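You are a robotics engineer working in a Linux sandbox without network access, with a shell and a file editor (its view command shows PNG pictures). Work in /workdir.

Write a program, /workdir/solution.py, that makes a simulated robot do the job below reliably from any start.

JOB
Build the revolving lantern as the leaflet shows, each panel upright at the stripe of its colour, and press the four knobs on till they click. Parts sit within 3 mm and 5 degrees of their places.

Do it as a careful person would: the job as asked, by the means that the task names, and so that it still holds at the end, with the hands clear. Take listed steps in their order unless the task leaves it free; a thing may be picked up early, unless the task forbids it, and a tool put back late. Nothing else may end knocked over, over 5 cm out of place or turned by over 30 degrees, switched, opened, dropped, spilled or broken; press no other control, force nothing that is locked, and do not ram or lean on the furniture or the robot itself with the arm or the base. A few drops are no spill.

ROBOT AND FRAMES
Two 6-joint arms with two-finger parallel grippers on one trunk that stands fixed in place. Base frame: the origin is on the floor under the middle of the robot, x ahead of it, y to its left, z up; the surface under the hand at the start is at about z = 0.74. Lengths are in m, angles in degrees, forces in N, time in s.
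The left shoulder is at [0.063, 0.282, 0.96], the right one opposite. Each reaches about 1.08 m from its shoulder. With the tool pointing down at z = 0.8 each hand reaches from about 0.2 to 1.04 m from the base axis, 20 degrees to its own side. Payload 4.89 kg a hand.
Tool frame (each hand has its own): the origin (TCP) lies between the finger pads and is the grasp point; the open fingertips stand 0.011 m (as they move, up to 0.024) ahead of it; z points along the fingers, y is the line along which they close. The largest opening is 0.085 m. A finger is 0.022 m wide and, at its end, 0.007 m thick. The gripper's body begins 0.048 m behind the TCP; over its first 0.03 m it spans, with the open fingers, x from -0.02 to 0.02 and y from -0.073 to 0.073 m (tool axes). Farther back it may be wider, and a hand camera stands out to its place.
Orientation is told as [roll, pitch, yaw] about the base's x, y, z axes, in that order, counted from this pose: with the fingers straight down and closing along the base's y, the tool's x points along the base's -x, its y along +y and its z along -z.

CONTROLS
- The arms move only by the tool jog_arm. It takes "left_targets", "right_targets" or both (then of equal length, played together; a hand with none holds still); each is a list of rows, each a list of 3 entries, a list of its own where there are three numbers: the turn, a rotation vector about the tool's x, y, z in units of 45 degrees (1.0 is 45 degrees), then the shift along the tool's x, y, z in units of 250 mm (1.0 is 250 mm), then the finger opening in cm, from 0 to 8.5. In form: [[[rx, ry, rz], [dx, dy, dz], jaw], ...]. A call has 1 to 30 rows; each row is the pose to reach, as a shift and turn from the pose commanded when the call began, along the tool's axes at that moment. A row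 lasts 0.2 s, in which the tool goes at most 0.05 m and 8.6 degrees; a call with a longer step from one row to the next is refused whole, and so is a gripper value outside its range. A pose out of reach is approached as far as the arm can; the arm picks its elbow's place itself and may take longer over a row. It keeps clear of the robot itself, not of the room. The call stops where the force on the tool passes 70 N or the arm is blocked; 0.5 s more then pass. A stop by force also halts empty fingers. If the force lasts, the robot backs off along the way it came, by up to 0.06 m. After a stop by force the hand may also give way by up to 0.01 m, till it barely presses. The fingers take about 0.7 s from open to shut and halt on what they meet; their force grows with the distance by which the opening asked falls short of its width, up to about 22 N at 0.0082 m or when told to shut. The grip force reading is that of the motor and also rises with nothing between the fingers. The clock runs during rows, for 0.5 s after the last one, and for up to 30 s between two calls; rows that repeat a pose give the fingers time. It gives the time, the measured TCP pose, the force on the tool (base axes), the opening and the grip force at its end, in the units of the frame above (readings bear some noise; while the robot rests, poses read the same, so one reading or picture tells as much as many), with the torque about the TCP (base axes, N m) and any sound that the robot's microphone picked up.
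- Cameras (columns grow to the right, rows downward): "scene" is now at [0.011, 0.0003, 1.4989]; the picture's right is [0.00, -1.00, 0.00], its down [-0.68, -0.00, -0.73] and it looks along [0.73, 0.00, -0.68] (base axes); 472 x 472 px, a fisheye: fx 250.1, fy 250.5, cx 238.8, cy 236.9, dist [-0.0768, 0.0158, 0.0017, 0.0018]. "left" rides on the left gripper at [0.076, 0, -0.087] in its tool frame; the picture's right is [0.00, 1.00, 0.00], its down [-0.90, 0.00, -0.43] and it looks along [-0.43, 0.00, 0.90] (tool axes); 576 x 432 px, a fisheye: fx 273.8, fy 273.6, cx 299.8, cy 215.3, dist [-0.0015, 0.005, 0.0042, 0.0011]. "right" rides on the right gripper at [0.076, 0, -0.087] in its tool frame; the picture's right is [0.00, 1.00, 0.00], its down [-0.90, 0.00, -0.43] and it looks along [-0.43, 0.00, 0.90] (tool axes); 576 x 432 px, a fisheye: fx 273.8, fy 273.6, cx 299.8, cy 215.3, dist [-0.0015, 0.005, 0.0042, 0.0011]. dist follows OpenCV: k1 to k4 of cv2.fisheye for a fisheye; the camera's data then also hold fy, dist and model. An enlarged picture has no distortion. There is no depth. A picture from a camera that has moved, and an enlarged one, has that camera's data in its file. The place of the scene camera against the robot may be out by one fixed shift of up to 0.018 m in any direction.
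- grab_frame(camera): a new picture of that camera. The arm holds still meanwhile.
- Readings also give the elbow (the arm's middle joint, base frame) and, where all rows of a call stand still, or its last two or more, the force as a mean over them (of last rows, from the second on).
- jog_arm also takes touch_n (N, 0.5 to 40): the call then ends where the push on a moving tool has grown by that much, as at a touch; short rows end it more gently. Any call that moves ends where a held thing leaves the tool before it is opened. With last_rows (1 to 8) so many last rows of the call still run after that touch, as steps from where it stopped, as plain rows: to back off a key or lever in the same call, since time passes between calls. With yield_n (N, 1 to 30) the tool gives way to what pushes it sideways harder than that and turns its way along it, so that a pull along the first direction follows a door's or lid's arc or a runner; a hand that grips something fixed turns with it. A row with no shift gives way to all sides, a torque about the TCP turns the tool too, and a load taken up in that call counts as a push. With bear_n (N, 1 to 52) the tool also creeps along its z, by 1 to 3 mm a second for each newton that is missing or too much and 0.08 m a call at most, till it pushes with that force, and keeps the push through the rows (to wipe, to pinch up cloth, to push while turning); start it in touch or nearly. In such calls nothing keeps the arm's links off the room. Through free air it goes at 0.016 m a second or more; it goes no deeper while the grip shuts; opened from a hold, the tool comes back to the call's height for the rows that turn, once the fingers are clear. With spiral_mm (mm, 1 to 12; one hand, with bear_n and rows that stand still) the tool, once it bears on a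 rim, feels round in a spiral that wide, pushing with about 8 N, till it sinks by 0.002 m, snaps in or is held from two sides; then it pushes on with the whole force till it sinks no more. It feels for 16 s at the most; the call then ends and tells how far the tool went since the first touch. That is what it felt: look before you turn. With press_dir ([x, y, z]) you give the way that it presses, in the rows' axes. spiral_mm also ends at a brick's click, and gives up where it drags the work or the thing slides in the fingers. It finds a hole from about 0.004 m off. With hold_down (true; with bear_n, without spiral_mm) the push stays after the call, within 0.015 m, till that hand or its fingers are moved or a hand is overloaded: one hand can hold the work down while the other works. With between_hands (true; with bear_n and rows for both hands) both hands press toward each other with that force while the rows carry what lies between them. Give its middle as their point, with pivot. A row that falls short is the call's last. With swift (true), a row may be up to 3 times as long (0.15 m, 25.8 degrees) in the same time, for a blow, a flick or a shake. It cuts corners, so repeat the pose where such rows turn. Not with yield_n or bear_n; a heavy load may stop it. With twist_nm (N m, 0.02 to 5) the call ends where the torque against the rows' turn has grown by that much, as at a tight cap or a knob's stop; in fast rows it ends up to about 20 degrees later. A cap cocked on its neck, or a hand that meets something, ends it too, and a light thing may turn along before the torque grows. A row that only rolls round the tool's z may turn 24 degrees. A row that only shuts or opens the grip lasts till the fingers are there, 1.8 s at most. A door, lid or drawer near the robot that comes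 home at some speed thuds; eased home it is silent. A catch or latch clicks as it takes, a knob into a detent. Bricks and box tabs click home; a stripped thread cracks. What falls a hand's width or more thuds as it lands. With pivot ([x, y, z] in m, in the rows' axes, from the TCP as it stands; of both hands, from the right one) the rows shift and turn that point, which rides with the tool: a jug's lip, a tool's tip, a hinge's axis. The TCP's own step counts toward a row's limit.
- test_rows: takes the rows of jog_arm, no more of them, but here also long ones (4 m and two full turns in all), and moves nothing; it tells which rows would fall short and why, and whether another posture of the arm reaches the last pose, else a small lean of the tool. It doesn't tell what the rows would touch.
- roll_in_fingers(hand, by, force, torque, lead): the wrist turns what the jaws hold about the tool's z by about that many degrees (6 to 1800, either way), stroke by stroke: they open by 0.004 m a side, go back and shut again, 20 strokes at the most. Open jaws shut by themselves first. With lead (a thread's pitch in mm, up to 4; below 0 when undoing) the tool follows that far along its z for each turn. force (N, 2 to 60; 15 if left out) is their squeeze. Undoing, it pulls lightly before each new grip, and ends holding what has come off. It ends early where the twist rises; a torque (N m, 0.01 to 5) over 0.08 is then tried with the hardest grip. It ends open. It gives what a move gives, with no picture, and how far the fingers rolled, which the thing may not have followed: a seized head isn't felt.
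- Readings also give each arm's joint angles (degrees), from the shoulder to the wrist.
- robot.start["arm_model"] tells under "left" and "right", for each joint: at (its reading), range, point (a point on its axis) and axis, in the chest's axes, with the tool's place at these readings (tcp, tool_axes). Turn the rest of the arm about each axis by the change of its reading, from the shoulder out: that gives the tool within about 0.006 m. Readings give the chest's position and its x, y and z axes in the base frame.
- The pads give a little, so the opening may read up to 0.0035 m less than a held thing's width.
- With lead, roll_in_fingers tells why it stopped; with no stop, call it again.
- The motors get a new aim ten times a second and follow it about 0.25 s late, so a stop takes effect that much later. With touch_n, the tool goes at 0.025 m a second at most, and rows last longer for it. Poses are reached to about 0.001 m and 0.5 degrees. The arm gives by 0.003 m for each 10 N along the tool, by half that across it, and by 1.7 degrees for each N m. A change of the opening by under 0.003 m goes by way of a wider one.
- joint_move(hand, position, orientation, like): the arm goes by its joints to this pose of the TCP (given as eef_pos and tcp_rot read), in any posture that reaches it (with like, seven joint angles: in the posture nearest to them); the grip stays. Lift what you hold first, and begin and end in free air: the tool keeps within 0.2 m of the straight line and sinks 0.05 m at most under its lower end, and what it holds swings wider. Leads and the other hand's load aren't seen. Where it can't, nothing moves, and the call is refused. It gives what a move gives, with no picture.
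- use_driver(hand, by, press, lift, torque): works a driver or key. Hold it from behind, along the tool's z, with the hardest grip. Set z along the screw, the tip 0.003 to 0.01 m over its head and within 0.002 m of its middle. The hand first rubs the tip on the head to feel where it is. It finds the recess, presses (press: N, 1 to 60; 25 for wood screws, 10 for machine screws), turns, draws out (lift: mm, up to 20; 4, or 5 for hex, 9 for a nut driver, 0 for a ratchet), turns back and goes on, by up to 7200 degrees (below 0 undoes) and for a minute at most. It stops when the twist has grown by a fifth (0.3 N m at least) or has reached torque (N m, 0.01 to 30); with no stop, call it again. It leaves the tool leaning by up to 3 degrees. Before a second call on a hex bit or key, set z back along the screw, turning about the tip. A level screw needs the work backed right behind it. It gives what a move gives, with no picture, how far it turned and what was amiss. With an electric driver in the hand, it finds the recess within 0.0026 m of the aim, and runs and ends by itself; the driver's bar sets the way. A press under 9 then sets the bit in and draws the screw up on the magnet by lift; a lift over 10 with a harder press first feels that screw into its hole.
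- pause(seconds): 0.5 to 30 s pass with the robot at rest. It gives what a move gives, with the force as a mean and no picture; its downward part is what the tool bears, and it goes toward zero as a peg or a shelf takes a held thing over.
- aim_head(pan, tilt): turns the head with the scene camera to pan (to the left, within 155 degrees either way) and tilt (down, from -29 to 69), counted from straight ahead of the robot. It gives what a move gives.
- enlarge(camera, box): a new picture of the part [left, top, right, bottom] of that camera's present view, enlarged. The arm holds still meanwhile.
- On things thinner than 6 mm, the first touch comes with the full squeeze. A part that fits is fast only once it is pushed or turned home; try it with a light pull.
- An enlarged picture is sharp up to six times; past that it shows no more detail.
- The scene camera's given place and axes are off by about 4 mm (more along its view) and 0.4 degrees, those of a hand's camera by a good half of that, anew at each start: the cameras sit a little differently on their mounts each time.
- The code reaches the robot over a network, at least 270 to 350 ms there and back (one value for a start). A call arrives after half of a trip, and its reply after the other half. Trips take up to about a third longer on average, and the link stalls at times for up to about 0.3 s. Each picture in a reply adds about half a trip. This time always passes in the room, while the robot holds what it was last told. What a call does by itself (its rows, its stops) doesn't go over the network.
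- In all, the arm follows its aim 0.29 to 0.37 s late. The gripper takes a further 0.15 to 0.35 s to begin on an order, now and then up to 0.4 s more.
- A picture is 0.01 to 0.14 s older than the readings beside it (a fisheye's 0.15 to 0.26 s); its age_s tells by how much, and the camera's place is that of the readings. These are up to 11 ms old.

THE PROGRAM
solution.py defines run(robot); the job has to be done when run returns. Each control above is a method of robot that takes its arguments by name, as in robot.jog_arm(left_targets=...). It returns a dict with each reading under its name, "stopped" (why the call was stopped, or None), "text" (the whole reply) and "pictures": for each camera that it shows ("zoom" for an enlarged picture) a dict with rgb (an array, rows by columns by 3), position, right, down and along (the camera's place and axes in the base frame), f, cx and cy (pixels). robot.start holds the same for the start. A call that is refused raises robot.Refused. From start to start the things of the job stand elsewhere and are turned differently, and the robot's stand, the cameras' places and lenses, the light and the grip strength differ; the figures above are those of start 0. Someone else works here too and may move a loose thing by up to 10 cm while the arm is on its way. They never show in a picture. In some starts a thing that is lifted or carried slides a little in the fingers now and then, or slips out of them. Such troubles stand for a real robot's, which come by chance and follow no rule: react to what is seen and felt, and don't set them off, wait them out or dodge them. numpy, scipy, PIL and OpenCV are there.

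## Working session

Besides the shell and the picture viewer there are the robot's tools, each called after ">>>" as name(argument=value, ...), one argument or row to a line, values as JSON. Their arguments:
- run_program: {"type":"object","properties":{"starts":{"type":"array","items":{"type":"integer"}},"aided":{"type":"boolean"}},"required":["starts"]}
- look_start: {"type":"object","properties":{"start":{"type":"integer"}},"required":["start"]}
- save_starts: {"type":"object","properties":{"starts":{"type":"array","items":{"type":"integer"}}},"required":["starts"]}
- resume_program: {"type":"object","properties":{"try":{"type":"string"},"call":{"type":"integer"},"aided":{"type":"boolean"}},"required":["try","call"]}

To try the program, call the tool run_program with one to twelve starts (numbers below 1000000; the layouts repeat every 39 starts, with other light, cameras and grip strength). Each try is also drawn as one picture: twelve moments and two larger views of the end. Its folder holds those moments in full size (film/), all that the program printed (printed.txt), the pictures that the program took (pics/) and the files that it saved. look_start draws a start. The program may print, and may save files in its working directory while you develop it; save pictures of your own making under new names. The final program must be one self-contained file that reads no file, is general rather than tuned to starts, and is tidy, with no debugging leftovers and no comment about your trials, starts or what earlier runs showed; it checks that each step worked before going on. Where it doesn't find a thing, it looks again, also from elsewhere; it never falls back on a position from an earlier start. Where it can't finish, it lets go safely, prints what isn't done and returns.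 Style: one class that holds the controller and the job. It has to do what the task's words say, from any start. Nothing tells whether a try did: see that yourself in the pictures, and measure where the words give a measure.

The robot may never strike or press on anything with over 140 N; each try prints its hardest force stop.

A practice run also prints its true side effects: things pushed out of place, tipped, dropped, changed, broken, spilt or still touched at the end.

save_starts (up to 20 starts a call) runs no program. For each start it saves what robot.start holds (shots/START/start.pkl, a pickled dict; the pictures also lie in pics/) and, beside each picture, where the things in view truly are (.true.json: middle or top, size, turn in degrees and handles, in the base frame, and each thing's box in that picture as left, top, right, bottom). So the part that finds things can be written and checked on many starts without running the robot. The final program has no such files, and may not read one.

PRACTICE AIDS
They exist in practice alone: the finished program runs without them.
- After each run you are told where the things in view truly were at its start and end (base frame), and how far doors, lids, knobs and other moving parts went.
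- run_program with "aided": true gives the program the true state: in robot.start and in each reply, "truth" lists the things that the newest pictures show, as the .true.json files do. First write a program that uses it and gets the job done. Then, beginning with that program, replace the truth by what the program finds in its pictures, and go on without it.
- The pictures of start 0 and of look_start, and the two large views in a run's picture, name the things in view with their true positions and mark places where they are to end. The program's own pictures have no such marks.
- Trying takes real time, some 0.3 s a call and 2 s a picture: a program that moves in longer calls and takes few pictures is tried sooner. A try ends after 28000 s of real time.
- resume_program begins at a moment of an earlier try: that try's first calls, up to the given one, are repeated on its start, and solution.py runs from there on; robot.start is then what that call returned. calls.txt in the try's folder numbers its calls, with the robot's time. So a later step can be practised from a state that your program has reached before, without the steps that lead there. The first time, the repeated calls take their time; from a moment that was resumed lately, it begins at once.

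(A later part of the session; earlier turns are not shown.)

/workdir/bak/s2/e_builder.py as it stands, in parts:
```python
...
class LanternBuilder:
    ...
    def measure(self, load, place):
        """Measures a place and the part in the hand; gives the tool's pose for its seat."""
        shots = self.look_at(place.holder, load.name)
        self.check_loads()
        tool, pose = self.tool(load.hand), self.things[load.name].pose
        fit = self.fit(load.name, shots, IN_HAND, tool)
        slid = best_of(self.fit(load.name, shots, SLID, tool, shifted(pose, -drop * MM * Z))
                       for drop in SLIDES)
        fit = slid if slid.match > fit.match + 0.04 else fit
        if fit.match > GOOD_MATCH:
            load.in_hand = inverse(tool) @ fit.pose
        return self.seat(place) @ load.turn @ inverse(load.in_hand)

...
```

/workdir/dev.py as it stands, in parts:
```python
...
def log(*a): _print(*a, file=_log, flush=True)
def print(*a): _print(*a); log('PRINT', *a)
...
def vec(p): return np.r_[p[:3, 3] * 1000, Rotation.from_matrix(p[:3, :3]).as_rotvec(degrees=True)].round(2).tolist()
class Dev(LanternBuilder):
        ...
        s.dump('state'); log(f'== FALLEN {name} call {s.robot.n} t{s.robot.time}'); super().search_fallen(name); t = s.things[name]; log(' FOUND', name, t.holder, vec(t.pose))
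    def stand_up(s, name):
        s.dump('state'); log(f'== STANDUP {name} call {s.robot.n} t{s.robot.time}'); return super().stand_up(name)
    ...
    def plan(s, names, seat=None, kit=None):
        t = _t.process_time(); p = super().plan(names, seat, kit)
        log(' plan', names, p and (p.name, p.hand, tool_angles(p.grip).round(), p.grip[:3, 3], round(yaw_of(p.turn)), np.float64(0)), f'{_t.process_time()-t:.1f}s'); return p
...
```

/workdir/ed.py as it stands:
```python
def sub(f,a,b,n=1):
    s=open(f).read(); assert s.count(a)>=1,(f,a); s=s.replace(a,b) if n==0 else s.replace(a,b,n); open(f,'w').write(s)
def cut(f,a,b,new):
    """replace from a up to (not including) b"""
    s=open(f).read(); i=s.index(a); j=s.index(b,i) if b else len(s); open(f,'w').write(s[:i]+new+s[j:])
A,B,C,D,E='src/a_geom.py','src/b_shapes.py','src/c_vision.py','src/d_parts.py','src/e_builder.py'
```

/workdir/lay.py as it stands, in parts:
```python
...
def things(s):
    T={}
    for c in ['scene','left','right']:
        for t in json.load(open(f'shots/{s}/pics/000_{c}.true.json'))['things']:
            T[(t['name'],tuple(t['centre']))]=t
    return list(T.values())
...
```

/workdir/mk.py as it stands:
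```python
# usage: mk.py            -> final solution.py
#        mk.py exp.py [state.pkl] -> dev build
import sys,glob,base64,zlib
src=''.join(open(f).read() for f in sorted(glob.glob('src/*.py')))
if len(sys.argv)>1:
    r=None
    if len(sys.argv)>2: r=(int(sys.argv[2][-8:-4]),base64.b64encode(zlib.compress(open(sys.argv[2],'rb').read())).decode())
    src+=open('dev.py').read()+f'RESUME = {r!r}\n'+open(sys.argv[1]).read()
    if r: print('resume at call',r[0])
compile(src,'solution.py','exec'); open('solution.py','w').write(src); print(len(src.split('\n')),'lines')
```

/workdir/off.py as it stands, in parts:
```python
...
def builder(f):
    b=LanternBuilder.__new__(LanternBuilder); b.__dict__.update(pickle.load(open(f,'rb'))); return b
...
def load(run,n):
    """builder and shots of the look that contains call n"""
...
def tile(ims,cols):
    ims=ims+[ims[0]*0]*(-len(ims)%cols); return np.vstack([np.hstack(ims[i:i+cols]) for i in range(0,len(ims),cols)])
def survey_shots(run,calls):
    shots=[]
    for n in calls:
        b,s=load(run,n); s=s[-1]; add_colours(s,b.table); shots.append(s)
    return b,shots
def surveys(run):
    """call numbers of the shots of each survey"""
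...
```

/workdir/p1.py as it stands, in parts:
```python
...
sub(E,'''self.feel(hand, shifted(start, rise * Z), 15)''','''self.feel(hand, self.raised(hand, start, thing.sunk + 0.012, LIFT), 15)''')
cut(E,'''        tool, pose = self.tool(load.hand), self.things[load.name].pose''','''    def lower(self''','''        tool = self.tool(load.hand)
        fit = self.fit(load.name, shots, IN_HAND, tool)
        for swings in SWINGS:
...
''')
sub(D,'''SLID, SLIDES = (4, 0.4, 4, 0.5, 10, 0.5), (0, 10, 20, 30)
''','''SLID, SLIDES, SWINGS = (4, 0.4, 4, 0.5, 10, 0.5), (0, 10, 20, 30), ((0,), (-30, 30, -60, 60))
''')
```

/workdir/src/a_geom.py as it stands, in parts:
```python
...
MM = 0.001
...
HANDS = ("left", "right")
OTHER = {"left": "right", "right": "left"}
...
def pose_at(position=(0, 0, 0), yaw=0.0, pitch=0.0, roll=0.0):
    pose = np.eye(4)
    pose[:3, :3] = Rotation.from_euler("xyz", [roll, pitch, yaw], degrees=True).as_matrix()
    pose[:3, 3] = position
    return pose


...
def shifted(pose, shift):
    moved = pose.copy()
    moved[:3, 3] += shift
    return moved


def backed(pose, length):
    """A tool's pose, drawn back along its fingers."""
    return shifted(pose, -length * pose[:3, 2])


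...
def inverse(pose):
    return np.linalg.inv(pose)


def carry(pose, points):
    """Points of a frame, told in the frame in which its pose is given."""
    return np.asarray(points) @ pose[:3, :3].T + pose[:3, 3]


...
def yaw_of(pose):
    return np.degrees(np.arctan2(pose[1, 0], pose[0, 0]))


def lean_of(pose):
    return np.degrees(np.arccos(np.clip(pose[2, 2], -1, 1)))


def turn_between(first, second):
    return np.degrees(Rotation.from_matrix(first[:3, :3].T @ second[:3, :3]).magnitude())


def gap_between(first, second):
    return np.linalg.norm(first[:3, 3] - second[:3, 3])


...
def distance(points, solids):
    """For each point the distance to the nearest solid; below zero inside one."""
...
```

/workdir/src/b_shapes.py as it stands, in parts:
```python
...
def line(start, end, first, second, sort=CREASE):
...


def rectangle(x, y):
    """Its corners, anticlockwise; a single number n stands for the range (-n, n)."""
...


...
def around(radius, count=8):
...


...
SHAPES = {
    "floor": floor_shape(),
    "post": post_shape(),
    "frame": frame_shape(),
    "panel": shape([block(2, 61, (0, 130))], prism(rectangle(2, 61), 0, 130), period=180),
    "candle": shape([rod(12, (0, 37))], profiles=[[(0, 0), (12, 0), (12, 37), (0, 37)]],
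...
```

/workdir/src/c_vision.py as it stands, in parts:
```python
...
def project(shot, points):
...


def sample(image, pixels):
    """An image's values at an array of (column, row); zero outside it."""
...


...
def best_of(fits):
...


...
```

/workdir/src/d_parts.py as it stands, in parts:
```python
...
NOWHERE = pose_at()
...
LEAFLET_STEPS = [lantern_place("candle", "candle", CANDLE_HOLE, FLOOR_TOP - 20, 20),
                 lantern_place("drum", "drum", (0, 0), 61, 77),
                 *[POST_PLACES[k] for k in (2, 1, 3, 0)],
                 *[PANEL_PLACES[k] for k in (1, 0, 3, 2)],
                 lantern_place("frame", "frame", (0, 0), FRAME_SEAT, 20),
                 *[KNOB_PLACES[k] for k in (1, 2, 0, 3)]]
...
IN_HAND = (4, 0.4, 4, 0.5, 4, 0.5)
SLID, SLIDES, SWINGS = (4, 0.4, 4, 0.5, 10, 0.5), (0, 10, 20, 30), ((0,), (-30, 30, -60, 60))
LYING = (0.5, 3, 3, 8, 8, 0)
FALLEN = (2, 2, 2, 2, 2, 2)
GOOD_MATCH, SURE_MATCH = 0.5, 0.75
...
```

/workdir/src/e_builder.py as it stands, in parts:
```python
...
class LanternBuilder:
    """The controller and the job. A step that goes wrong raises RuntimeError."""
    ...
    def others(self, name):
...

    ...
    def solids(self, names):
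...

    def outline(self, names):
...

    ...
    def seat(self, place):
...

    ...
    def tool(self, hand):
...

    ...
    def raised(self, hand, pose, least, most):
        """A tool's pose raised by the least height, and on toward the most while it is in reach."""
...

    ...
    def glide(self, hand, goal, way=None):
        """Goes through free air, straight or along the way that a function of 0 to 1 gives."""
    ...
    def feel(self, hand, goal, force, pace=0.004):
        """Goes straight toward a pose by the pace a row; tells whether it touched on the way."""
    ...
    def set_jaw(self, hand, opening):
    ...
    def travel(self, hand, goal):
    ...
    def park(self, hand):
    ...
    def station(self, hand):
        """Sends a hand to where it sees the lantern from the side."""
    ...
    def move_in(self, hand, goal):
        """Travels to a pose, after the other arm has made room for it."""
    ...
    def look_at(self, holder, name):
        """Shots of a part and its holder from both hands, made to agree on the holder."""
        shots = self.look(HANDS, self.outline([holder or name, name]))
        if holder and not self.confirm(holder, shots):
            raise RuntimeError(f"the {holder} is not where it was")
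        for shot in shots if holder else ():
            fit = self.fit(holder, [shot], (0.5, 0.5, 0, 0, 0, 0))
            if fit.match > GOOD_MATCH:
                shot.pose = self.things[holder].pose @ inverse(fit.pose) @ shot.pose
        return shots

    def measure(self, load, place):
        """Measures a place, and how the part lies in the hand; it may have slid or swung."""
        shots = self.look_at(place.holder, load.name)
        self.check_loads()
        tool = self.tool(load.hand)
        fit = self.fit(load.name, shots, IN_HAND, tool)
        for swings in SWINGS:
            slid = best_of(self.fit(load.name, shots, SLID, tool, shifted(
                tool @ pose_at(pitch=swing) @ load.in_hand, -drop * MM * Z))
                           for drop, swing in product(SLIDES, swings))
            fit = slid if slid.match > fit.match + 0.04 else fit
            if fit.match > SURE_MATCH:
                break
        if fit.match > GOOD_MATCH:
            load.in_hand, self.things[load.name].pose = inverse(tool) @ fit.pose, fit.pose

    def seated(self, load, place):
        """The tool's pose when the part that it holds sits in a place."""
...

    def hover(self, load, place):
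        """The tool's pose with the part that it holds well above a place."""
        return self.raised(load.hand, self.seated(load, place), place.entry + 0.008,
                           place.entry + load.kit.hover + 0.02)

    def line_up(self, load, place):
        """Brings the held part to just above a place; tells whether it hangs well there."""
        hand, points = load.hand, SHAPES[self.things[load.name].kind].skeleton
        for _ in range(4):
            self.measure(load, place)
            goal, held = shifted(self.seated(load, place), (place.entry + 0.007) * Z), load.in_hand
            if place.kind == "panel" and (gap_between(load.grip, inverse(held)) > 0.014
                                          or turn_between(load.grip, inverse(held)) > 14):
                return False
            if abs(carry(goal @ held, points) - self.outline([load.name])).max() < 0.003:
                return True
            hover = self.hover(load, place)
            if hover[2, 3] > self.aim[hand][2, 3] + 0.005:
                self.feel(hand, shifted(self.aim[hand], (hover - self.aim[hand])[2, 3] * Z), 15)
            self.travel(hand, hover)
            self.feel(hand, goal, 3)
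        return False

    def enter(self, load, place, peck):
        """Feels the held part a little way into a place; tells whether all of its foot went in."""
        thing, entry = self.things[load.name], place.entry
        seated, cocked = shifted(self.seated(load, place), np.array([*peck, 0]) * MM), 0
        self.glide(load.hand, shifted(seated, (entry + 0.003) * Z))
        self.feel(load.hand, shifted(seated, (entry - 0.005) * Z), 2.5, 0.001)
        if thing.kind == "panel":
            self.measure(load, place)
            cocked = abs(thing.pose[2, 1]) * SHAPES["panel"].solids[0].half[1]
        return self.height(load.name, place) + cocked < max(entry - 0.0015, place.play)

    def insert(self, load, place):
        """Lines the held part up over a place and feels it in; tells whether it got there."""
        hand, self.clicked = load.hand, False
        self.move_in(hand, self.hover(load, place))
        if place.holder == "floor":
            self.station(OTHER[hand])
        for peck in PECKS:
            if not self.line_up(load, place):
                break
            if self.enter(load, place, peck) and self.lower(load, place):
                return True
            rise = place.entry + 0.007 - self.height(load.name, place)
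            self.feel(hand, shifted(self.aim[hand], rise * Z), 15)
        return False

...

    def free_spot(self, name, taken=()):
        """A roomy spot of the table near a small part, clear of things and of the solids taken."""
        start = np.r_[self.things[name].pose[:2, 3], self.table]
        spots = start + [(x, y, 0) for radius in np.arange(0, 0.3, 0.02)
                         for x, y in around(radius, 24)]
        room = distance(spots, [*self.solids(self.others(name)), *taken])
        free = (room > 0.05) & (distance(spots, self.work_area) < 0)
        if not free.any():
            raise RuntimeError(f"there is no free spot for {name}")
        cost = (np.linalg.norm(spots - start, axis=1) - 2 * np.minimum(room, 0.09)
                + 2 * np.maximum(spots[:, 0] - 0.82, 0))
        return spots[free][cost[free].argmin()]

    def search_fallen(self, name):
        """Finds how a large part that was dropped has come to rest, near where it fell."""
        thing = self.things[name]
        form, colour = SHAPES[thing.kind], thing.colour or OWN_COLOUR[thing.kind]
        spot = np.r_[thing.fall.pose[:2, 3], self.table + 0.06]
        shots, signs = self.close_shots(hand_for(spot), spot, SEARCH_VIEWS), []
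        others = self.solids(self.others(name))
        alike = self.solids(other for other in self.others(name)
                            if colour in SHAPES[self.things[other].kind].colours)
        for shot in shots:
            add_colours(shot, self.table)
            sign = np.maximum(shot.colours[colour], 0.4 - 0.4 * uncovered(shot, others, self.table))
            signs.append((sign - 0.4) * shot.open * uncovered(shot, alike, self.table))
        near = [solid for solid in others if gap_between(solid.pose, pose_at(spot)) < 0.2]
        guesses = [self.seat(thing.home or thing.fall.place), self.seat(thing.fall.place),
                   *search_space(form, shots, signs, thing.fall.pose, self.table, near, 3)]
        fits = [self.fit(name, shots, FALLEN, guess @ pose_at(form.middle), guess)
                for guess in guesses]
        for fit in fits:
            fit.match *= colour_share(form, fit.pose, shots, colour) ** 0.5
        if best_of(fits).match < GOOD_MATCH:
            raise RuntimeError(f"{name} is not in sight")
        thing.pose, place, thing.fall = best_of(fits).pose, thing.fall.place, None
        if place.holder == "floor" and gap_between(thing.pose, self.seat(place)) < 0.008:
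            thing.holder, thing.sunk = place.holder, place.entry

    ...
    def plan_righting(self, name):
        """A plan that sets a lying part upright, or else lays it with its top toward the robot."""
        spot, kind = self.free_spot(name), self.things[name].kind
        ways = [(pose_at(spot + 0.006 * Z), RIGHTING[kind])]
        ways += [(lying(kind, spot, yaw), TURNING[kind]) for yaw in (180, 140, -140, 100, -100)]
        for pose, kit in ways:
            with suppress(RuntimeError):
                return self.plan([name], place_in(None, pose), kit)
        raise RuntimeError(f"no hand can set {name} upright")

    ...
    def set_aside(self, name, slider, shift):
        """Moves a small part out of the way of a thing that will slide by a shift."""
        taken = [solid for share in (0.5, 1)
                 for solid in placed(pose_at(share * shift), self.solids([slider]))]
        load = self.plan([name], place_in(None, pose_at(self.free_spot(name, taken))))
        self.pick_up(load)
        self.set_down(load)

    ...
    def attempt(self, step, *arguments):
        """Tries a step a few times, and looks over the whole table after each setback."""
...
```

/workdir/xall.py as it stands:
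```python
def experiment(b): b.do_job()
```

View /workdir/v.jpg

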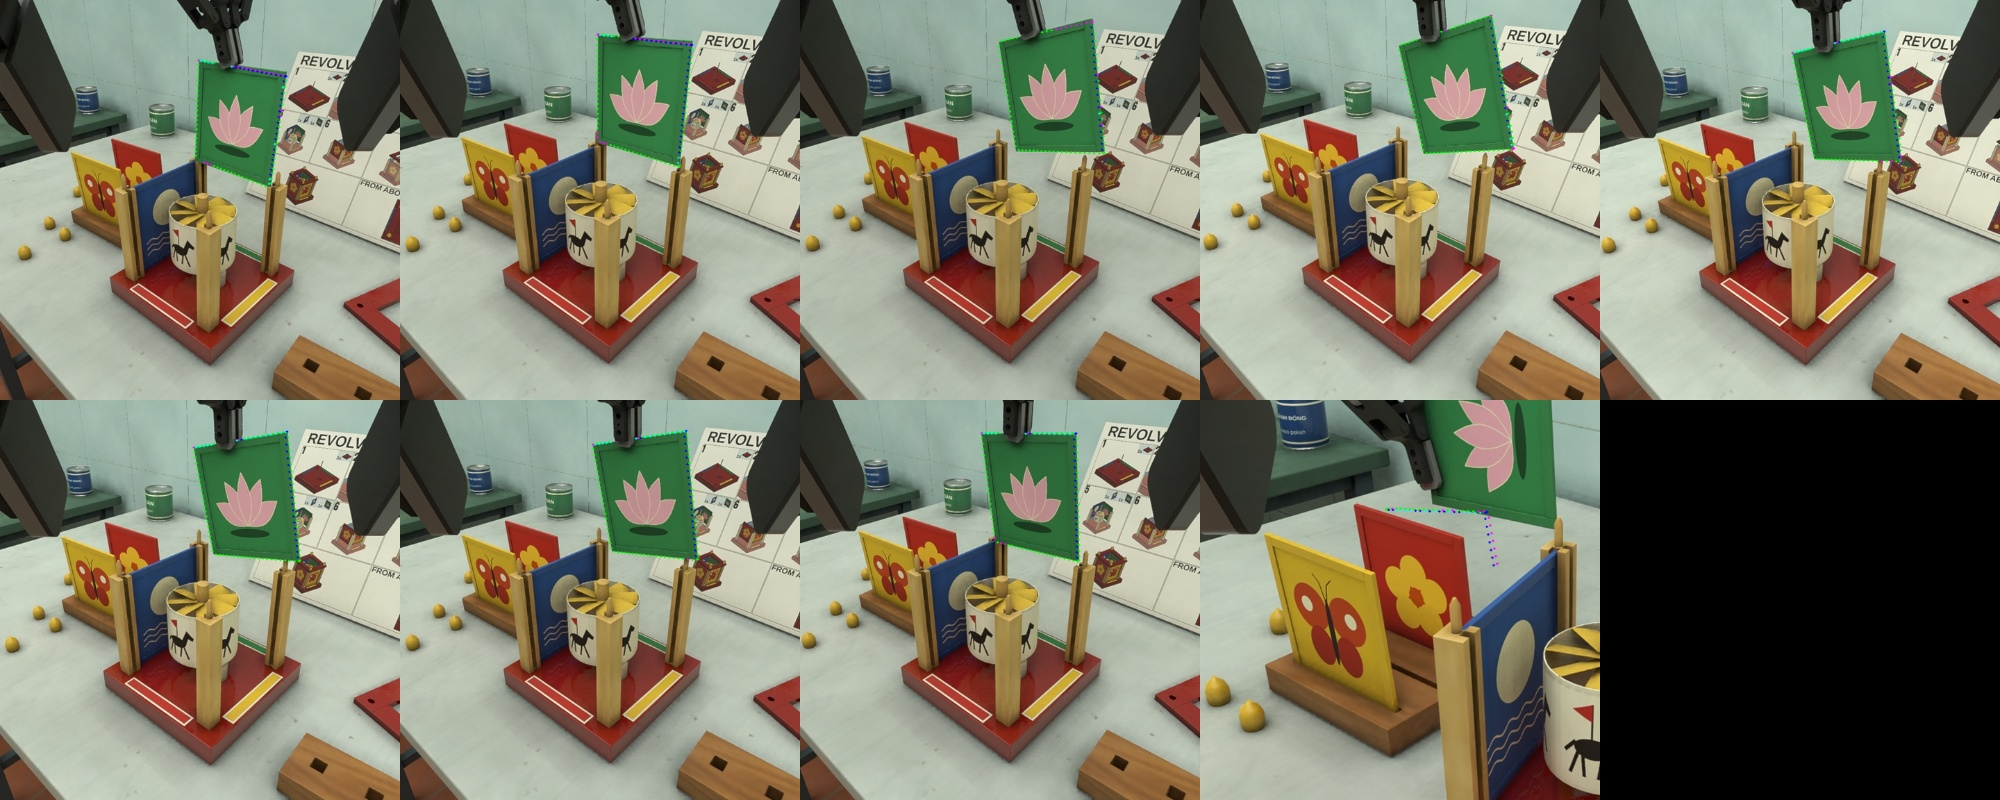

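```bash
cd /workdir; cat > p2.py <<'EOF'
from ed import *
cut(E,'''        for swings in SWINGS:''','''        if fit.match > GOOD_MATCH:
            load.in_hand,''','''        slid = best_of(self.fit(load.name, shots, SLID, tool, shifted(pose, -drop * MM * Z))
                       for drop in SLIDES)
        fit = slid if slid.match > fit.match + 0.04 else fit
''')
sub(E,'''        tool = self.tool(load.hand)
        fit = self.fit(load.name, shots, IN_HAND''','''        tool, pose = self.tool(load.hand), self.things[load.name].pose
        fit = self.fit(load.name, shots, IN_HAND''')
sub(D,'''SLID, SLIDES, SWINGS = (4, 0.4, 4, 0.5, 10, 0.5), (0, 10, 20, 30), ((0,), (-30, 30, -60, 60))
''','''SLID, SLIDES = (4, 0.4, 4, 0.5, 10, 0.5), (0, 10, 20, 30)
''')
cut(E,'''    def hover(self, load, place):''','''    def enter(self''','''    def hover(self, load, place):
        """The tool's pose with the part that it holds well above a place."""
        return self.raised(load.hand, self.seated(load, place), place.entry + 0.008,
                           place.entry + load.kit.hover + 0.02)

    def present(self, load, place):
        """Carries the held part over a place, where both hands' cameras see it."""
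        self.move_in(load.hand, self.hover(load, place))
        if place.holder == "floor":
            self.station(OTHER[load.hand])

    def regrip(self, load):
        """Stands a panel that has slid on the table and moves the loosened fingers down it."""
        hand, yaw = load.hand, yaw_of(self.things[load.name].pose)
        body, obstacles = self.body(load.kit.opening), self.obstacles([load.name])
        for spot, turn in product(self.free_spots(load.name), (0, 30, -30)):
            held, wanted = pose_at(spot, yaw + turn) @ np.array([inverse(load.in_hand), load.grip])
            if min(self.room(hand, pose, body, obstacles)
                   for pose in (shifted(held, 0.03 * Z), held, wanted)) > 0.015:
                self.move_in(hand, shifted(held, 0.03 * Z))
                if not self.feel(hand, shifted(held, -0.01 * Z), 2.5, 0.002):
                    break
                self.set_jaw(hand, load.kit.width + 0.003)
                self.feel(hand, wanted, 4, 0.002)
                self.set_jaw(hand, 0)
                load.in_hand = inverse(load.grip)
                self.glide(hand, shifted(wanted, 0.03 * Z))
                return
        raise RuntimeError(f"{load.name} could not be gripped anew")

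    def line_up(self, load, place):
        """Brings the held part to just above a place; tells whether it got there."""
        hand, thing = load.hand, self.things[load.name]
        for _ in range(6):
            self.measure(load, place)
            goal = shifted(self.seated(load, place), (place.entry + 0.007) * Z)
            slip = load.in_hand @ load.grip
            loose = thing.kind == "panel" and (
                gap_between(slip, NOWHERE) > 0.014 or turn_between(slip, NOWHERE) > 14)
            off = carry(goal @ load.in_hand, SHAPES[thing.kind].skeleton) - self.outline([load.name])
            if abs(off).max() < 0.003 and not loose:
                return True
            rise = (self.hover(load, place) - self.aim[hand])[2, 3]
            if rise > 0.005:
                self.feel(hand, self.raised(hand, self.aim[hand], 0, rise), 15)
            if loose:
                self.regrip(load)
                self.present(load, place)
            else:
                self.travel(hand, self.hover(load, place))
                self.feel(hand, goal, 3)
        return False

''')
sub(E,'''        self.move_in(hand, self.hover(load, place))
        if place.holder == "floor":
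            self.station(OTHER[hand])
        for peck''','''        self.present(load, place)
        for peck''')
cut(E,'''    def free_spot(self''','''    def search_fallen''','''    def free_spots(self, name, taken=()):
        """Spots of the table for a part, clear of things and the solids taken; the best first."""
        thing = self.things[name]
        start, foot = np.r_[thing.pose[:2, 3], self.table], SHAPES[thing.kind].skeleton * (1, 1, 0)
        spots = start + [(x, y, 0) for radius in np.arange(0, 0.4, 0.02)
                         for x, y in around(radius, 1 + int(150 * radius))]
        feet = (spots[:, None] + carry(pose_at(yaw=yaw_of(thing.pose)), foot)).reshape(-1, 3)
        room, outside = [distance(feet, solids).reshape(len(spots), -1) for solids in
                         ([*self.solids(self.others(name)), *taken], self.work_area)]
        free = (room.min(1) > 0.04) & (outside.max(1) < 0.01)
        if not free.any():
            raise RuntimeError(f"there is no free spot for {name}")
        cost = (np.linalg.norm(spots - start, axis=1) - 2 * np.minimum(room.min(1), 0.08)
                + 2 * np.maximum(spots[:, 0] - 0.82, 0))
        return spots[free][cost[free].argsort()]

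''')
sub(E,"self.free_spot(name),","self.free_spots(name)[0],")
sub(E,"self.free_spot(name, taken))","self.free_spots(name, taken)[0])")
EOF
python p2.py; python mk.py xall.py; cat xr.sh; cat xk.py; cat xf.sh | head; python - <<'EOF'
import json
d=json.load(open('/workdir/shots/3/pics/000_scene.true.json')) if 0 else None
import glob; f=glob.glob('/workdir/shots/3/**/*scene*.true.json',recursive=True)[0]; d=json.load(open(f)); 
for t in (d if isinstance(d,list) else d.get('things',d)): print(str(t)[:170])
EOF
```

```text
1934 lines
(echo "COUNT=${3:-1}"; cat xr.py) > xr_.py; python mk.py xr_.py runs/$1/state_$2.pkl
# knobs are lifted and dropped on purpose, then found and stood up
def experiment(b):
    rng=np.random.default_rng(int(b.tool('left')[0,3]*1e6))
    b.attempt(b.calibrate); b.attempt(b.take_stock)
    for name in ['knob 0','knob 1','knob 2','knob 3']*2:
        t=b.things[name]
        try:
            load=b.plan([name],place_in(None,t.pose.copy())); b.pick_up(load); hand=load.hand
            b.glide(hand,shifted(b.aim[hand],-rng.uniform(.015,.04)*Z)@pose_at(pitch=rng.choice([-1,1])*rng.uniform(15,30)))
            log('PRINT DROPPING',name); b.jaw[hand]=load.kit.width+.004; b.jog(hand,[b.aim[hand]]*3); b.set_jaw(hand,0)
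        except RuntimeError as e: print('lay',name,e)
        if t.fall:
            b.survey()
            try: b.attempt(b.put_in_order)
            except RuntimeError as e: print(e); t.fall=None
        log('PRINT STANDS',name,vec(t.pose))
(echo "COLOUR='$1'"; cat xf.py) > xf_.py; python mk.py xf_.py runs/$2/state_$3.pkl
{'name': 'stub candle', 'centre': [0.985, -0.454, 0.759], 'size': [0.024, 0.024, 0.038], 'yaw': 70.0, 'tilt': 0, 'foot_top_z': [0.74, 0.778]}
{'name': 'picture drum', 'centre': [0.989, 0.514, 0.784], 'size': [0.084, 0.084, 0.089], 'yaw': 86.0, 'tilt': 0, 'foot_top_z': [0.74, 0.829], 'box': [137, 211, 155, 230]}
{'name': 'grooved post', 'centre': [0.75, -0.075, 0.836], 'size': [0.018, 0.018, 0.171], 'yaw': -70.0, 'tilt': 0, 'foot_top_z': [0.751, 0.922], 'box': [261, 229, 269, 259
{'name': 'grooved post', 'centre': [0.767, -0.124, 0.836], 'size': [0.018, 0.018, 0.171], 'yaw': -70.0, 'tilt': 0, 'foot_top_z': [0.751, 0.922], 'box': [273, 226, 282, 25
{'name': 'grooved post', 'centre': [0.785, -0.173, 0.836], 'size': [0.018, 0.018, 0.171], 'yaw': -70.0, 'tilt': 0, 'foot_top_z': [0.751, 0.922], 'box': [284, 223, 293, 25
{'name': 'grooved post', 'centre': [0.803, -0.222, 0.836], 'size': [0.018, 0.018, 0.171], 'yaw': -70.0, 'tilt': 0, 'foot_top_z': [0.751, 0.922], 'box': [294, 221, 303, 25
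{'name': 'red blossom panel', 'centre': [0.89, 0.312, 0.813], 'size': [0.122, 0.004, 0.13], 'yaw': -84.0, 'tilt': 3, 'foot_top_z': [0.748, 0.878], 'box': [162, 214, 191, 
{'name': 'yellow butterfly panel', 'centre': [0.807, 0.303, 0.813], 'size': [0.122, 0.004, 0.13], 'yaw': -84.0, 'tilt': 3, 'foot_top_z': [0.748, 0.878], 'box': [159, 226,
{'name': 'green lotus panel', 'centre': [0.932, 0.316, 0.813], 'size': [0.122, 0.004, 0.13], 'yaw': -84.0, 'tilt': 3, 'foot_top_z': [0.748, 0.878], 'box': [163, 208, 193,
{'name': 'blue moon panel', 'centre': [0.848, 0.307, 0.813], 'size': [0.122, 0.004, 0.13], 'yaw': -84.0, 'tilt': 3, 'foot_top_z': [0.748, 0.878], 'box': [161, 219, 191, 2
{'name': 'top frame', 'centre': [1.065, -0.23, 0.744], 'size': [0.158, 0.158, 0.009], 'yaw': -130.0, 'tilt': 0, 'foot_top_z': [0.74, 0.749], 'box': [269, 205, 302, 232]}
{'name': 'corner knob', 'centre': [0.755, 0.455, 0.752], 'size': [0.019, 0.019, 0.024], 'yaw': 172.0, 'tilt': 0, 'foot_top_z': [0.74, 0.764]}
{'name': 'corner knob', 'centre': [0.794, 0.588, 0.752], 'size': [0.019, 0.019, 0.024], 'yaw': 175.0, 'tilt': 0, 'foot_top_z': [0.74, 0.764]}
{'name': 'corner knob', 'centre': [0.73, 0.349, 0.752], 'size': [0.019, 0.019, 0.024], 'yaw': -98.0, 'tilt': 0, 'foot_top_z': [0.74, 0.764]}
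{'name': 'corner knob', 'centre': [0.854, 0.481, 0.752], 'size': [0.019, 0.019, 0.024], 'yaw': -101.0, 'tilt': 0, 'foot_top_z': [0.74, 0.764]}
{'name': 'post block', 'centre': [0.776, -0.148, 0.755], 'size': [0.21, 0.06, 0.03], 'yaw': -70.0, 'tilt': 0, 'foot_top_z': [0.74, 0.77], 'box': [255, 244, 306, 268]}
```

```bash
cd /workdir; cat > xs.py <<'EOF'
# panels are gripped too shallow on purpose, and the first peck is off
def experiment(b):
    approach=LanternBuilder.approach; enter=LanternBuilder.enter
    backs=[.024,.018,.012,.022]; offs=[2.5,0,-2.5,0,2.5,0,-2.5,0]
    def shallow(s,plan):
        approach(s,plan); d=backs.pop(0) if backs else 0; log('PRINT SHALLOW',d); s.glide(plan.hand,backed(s.aim[plan.hand],d))
    def off(s,load,place,peck):
        d=offs.pop(0) if offs else 0; r=enter(s,load,place,np.array(peck)+d*s.seat(place)[:2,1]); log('PRINT ENTER',d,r,round(lean_of(s.things[load.name].pose),1)); return r
    Dev.approach=shallow; Dev.enter=off
    for place in LEAFLET_STEPS[6:10]: b.attempt(b.mount,place)
    for h in HANDS: b.park(h)
EOF
python - <<'EOF'
from ed import *
sub('dev.py',"    def stand_up(s, name):","    def regrip(s, load):\n        log('PRINT REGRIP', load.name, vec(load.in_hand @ load.grip)); return super().regrip(load)\n    def stand_up(s, name):")
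EOF
python mk.py xs.py runs/037_start20/state_0270.pkl
```

```text
resume at call 270
1946 lines
```

>>> resume_program(
  try="037_start20",
  call=270,
)

```text
start 20: the program ran to its end; ended at 1377 s after 253 calls; force stops 0; side effects: lantern yellow is still touched; picture: runs/038_start20/film.png
truly, at the start (base frame, m): stub candle middle [0.652, -0.05, 0.759], turned -43.0 degrees; picture drum middle [1.015, 0.445, 0.784], turned -57.0 degrees; grooved post middle [0.759, -0.15, 0.836], turned -86.0 degrees; grooved post middle [0.762, -0.201, 0.836], turned -86.0 degrees; grooved post middle [0.765, -0.253, 0.836], turned -86.0 degrees; grooved post middle [0.769, -0.305, 0.836], turned -86.0 degrees; red blossom panel middle [0.876, 0.258, 0.813], turned -87.0 degrees; yellow butterfly panel middle [0.792, 0.253, 0.813], turned -87.0 degrees; green lotus panel middle [0.918, 0.26, 0.813], turned -87.0 degrees; blue moon panel middle [0.834, 0.255, 0.813], turned -87.0 degrees; top frame middle [0.938, -0.232, 0.744], turned -21.0 degrees; corner knob middle [0.735, 0.344, 0.752], turned -15.0 degrees; corner knob middle [0.664, 0.291, 0.752], turned -170.0 degrees; corner knob middle [0.836, 0.416, 0.752], turned -60.0 degrees; corner knob middle [0.734, 0.291, 0.752], turned -94.0 degrees; post block middle [0.764, -0.227, 0.755], turned -86.0 degrees
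truly, at the end (base frame, m): stub candle middle [0.795, 0.007, 0.769], turned -125.0 degrees; picture drum middle [0.794, 0.029, 0.846], turned -97.0 degrees; grooved post middle [0.859, 0.095, 0.835], turned -179.0 degrees; grooved post middle [0.73, 0.095, 0.835], turned -90.0 degrees; grooved post middle [0.765, -0.253, 0.836], turned -86.0 degrees; grooved post middle [0.86, -0.035, 0.835], turned 90.0 degrees; red blossom panel middle [0.876, 0.258, 0.813], turned -87.0 degrees; yellow butterfly panel middle [0.789, -0.036, 1.004], turned 0.0 degrees; green lotus panel middle [0.86, 0.029, 0.835], turned -90.0 degrees; blue moon panel middle [0.794, 0.096, 0.835], turned 0.0 degrees; top frame middle [0.938, -0.232, 0.744], turned -21.0 degrees; corner knob middle [0.735, 0.344, 0.752], turned -15.0 degrees; corner knob middle [0.664, 0.291, 0.752], turned -170.0 degrees; corner knob middle [0.836, 0.416, 0.752], turned -60.0 degrees; corner knob middle [0.734, 0.291, 0.752], turned -94.0 degrees; lantern floor middle [0.795, 0.03, 0.808], turned -90.0 degrees
Setback: panel 1 slipped out of the fingers.
Setback: panel 0 could not be gripped anew.
Setback: panel 0 could not be gripped anew.
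Setback: panel 0 could not be gripped anew.
Setback: panel 0 could not be gripped anew.
Setback: panel 0 could not be gripped anew.
eriment(b)
         ~~~~~~~~~~^^^
  File "solution.py", line 1944, in experiment
    for place in LEAFLET_STEPS[6:10]: b.attempt(b.mount,place)
                                      ~~~~~~~~~^^^^^^^^^^^^^^^
  File "solution.py", line 1812, in attempt
    raise RuntimeError(f"the step '{step.__name__.replace('_', ' ')}' failed again and again")
RuntimeError: the step 'mount' failed again and again
```

```bash
cd /workdir; grep -E "^==|PRINT|plan|inhand|STOP|VERIFY|heard" runs/038_start20/log.txt | cut -c1-210 | head -70
```

```text
== MOUNT blue panel call 270 t0
 plan ['panel 1'] ('panel 1', 'left', array([-90.,   0.,   0.]), array([-0.    , -0.015 ,  0.1242]), 0, np.float64(0.0)) 1.1s
PRINT SHALLOW 0.024
   j282 t712.7 l n20 {'touch_n': 15} p[0.8339, 0.2392, 0.9304] r[2.1, -0.4, -87.1] F[0.4, 0.5, -0.3] T[0.0, -0.01, 0.0] g0.0  STOP stopped in row 11 (left hand): the held thing left the tool; the commanded pose
PRINT Setback: panel 1 slipped out of the fingers.
== MOUNT blue panel call 306 t768.1
 plan ['panel 1'] ('panel 1', 'left', array([-90.,   0.,   0.]), array([0.    , 0.015 , 0.1242]), 0, np.float64(0.0)) 1.0s
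PRINT SHALLOW 0.018
  inhand [-0.33, 0.33, 17.74, -0.31, 0.09, -0.18]
PRINT REGRIP panel 1 [-0.33, 0.33, 17.74, -0.31, 0.09, -0.18]
   j329 t845.0 l n21 {'touch_n': 2.5} p[0.6859, 0.4446, 0.8809] r[-0.2, -0.1, 0.2] F[-0.9, -1.3, 0.1] T[-0.03, 0.01, -0.01] g0.0039  STOP stopped in row 18 (left hand): the force on the tool changed by as much 
  inhand [-0.02, 0.75, 1.02, -0.19, 0.27, -0.21]
  inhand [0.06, 0.11, 0.19, -0.04, -0.2, -0.17]
  inhand [0.12, 0.17, -0.06, -0.05, 0.03, -0.02]
PRINT ENTER 2.5 True 0.1
 VERIFY panel 1 True [2.05, 1.21, 0.0, -0.45, -0.38, -1.07]
== MOUNT green panel call 359 t910.3
 plan ['panel 3'] ('panel 3', 'left', array([-90., -18.,   0.]), array([0.    , 0.0178, 0.1264]), 0, np.float64(0.0)) 1.0s
PRINT SHALLOW 0.012
  inhand [-1.27, -0.2, 12.83, -0.07, -0.12, -0.06]
  inhand [-0.09, -0.01, -0.01, 0.04, 0.14, -0.02]
  inhand [0.12, -0.02, 0.06, 0.02, -0.11, 0.15]
PRINT ENTER 0 True 0.1
   j390 t988.8 l n9 {'touch_n': 3} p[0.86, 0.053, 0.9078] r[0.1, -18.0, -89.5] F[0.0, 1.0, 0.5] T[0.05, -0.03, 0.01] g0.004  STOP stopped in row 6 (left hand): the force on the tool changed by as much as was as
 VERIFY panel 3 True [0.46, -1.14, 0.0, -0.08, -0.14, 0.04]
== MOUNT yellow panel call 397 t998.4
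 plan ['panel 0'] ('panel 0', 'left', array([-90., -10.,   0.]), array([0.    , 0.0166, 0.1257]), -180, np.float64(0.0)) 1.3s
PRINT SHALLOW 0.022
  inhand [-2.54, 0.83, 22.69, -0.23, 0.36, -0.17]
PRINT REGRIP panel 0 [-2.54, 0.83, 22.69, -0.23, 0.36, -0.17]
PRINT Setback: panel 0 could not be gripped anew.
== MOUNT yellow panel call 436 t1097.8
  inhand [-0.11, 0.25, -0.3, 0.1, -0.17, -0.09]
PRINT REGRIP panel 0 [-2.72, 1.04, 22.38, -0.13, 0.19, -0.26]
PRINT Setback: panel 0 could not be gripped anew.
== MOUNT yellow panel call 458 t1170.8
  inhand [-0.37, -0.06, 0.31, 0.1, 0.13, -0.01]
PRINT REGRIP panel 0 [-3.04, 0.94, 22.7, -0.03, 0.32, -0.28]
PRINT Setback: panel 0 could not be gripped anew.
== MOUNT yellow panel call 486 t1253.8
  inhand [-1.28, 0.04, 6.57, -0.0, 4.8, -0.06]
PRINT REGRIP panel 0 [-2.41, 0.98, 29.44, -0.05, 5.12, -0.34]
PRINT Setback: panel 0 could not be gripped anew.
== MOUNT yellow panel call 516 t1343.1
  inhand [-2.13, 0.03, 3.21, -0.36, 4.96, -0.07]
PRINT REGRIP panel 0 [-1.98, 1.2, 32.74, -0.41, 10.08, -0.42]
PRINT Setback: panel 0 could not be gripped anew.
PRINT eriment(b)
```

View /workdir/runs/038_start20/film.png

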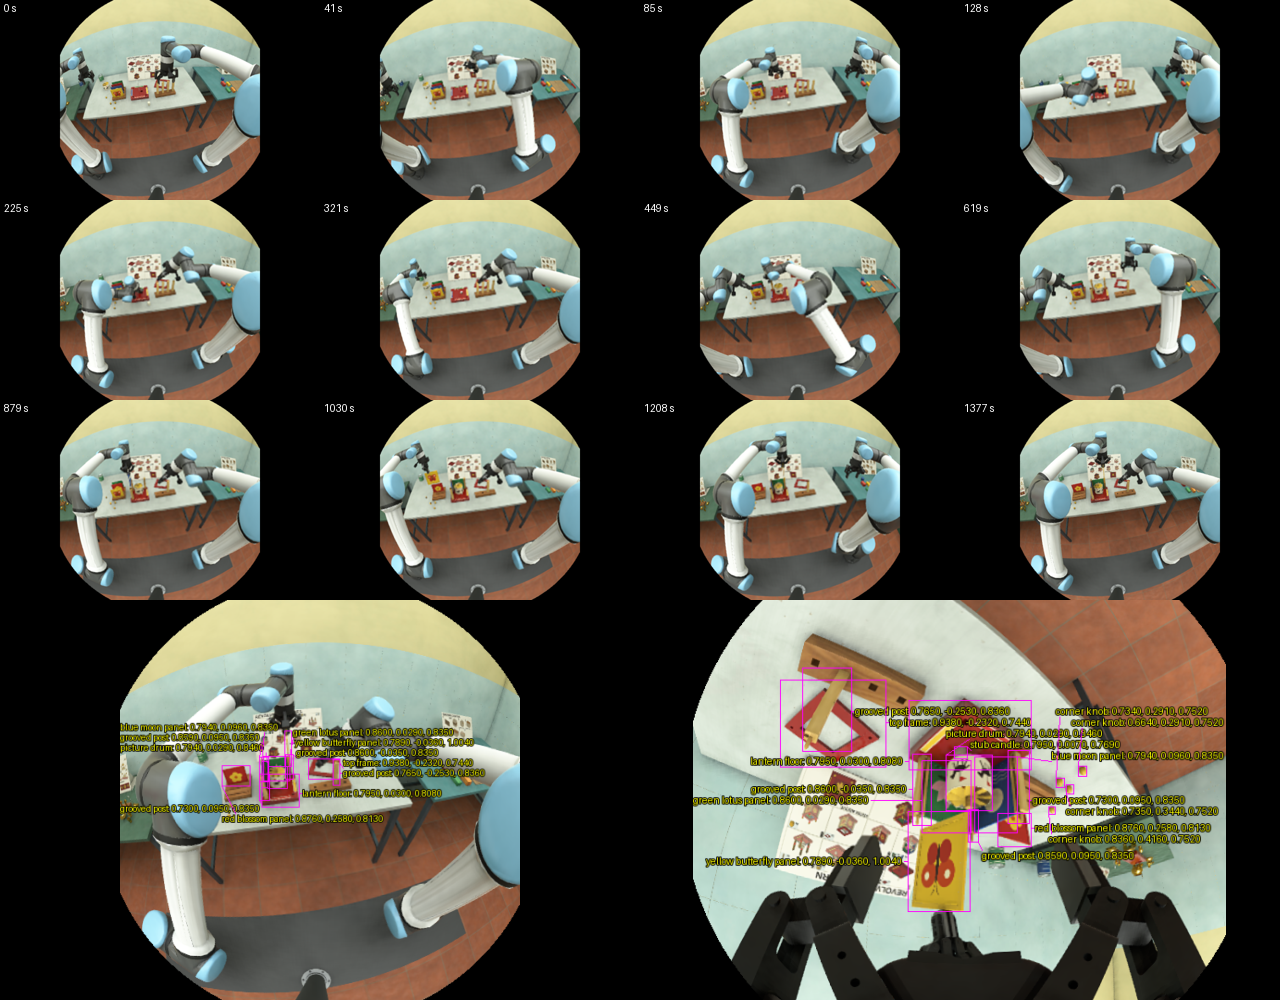

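```bash
cd /workdir; cat > t31.py <<'EOF'
from off import *
b=builder(sorted(glob.glob('runs/038_start20/end_*.pkl'))[0]); load=b.load['left']
print(b.work_area[0].pose[:3,3],b.work_area[0].half)
sp=b.free_spots(load.name); print(len(sp)); yaw=yaw_of(b.things[load.name].pose)
body, obstacles = b.body(load.kit.opening), b.obstacles([load.name])
for s in sp[:12]:
    print(s,[round(b.room('left',pose_at(s,yaw+t)@load.grip,body,obstacles),3) for t in (0,30,-30,90,-90,180)])
EOF
python t31.py
cat > t32.py <<'EOF'
# table's extents from first overview pictures: top view mosaic
from off import *
ims=[]
for run in sys.argv[1:]:
    calls=surveys(run)[0]; b,shots=survey_shots(run,calls)
    xs,ys=np.arange(1.35,0.4,-.003),np.arange(.9,-.9,-.003)
    g=np.stack(np.meshgrid(xs,ys,[b.table],indexing='ij'),-1)[:,:,0]; tot=0;w=1e-3
    for s in shots:
        px=project(s,g); o=sample(s.open,px); tot=tot+o[...,None]*sample(s.image,px); w=w+o
    im=(tot/w[...,None]).astype(np.uint8)[:,:,::-1].copy()
    e=builder(sorted(glob.glob(f'runs/{run}/end_*.pkl'))[0]); wa=e.work_area[0]
    c=carry(wa.pose,np.array([(*p,0) for p in rectangle(wa.half[0],wa.half[1])])); cv2.polylines(im,[np.c_[(.9-c[:,1])/.003,(1.35-c[:,0])/.003].astype(np.int32)],True,(255,0,255))
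    for x in (.5,.6,.7): cv2.line(im,(0,int((1.35-x)/.003)),(30,int((1.35-x)/.003)),(0,255,0))
    ims.append(im)
cv2.imwrite('v.jpg',tile(ims,3))
EOF
python t32.py 034_start13 034_start17 034_start40 034_start42 034_start45 034_start47 034_start49 034_start51 034_start54 034_start58 037_start20 037_start21
```

```text
[0.785  0.0305 0.7395] [0.14 0.56 0.01]
8
[ 0.8042 -0.4138  0.7395] [-1.0, -1.0, -1.0, -1.0, -1.0, -1.0]
[ 0.7631 -0.4138  0.7395] [-1.0, -1.0, -1.0, -1.0, -1.0, -1.0]
[ 0.7222 -0.4093  0.7395] [-1.0, -1.0, -1.0, -1.0, -1.0, -1.0]
[ 0.7734 -0.3942  0.7395] [-1.0, -1.0, -1.0, -1.0, -1.0, -1.0]
[ 0.8145 -0.393   0.7395] [-1.0, -1.0, -1.0, -1.0, -1.0, -1.0]
[ 0.7324 -0.3907  0.7395] [-1.0, -1.0, -1.0, -1.0, -1.0, -1.0]
[ 0.8451 -0.4093  0.7395] [-1.0, -1.0, -1.0, -1.0, -1.0, -1.0]
[ 0.8552 -0.3871  0.7395] [-1.0, -1.0, -1.0, -1.0, -1.0, -1.0]
```

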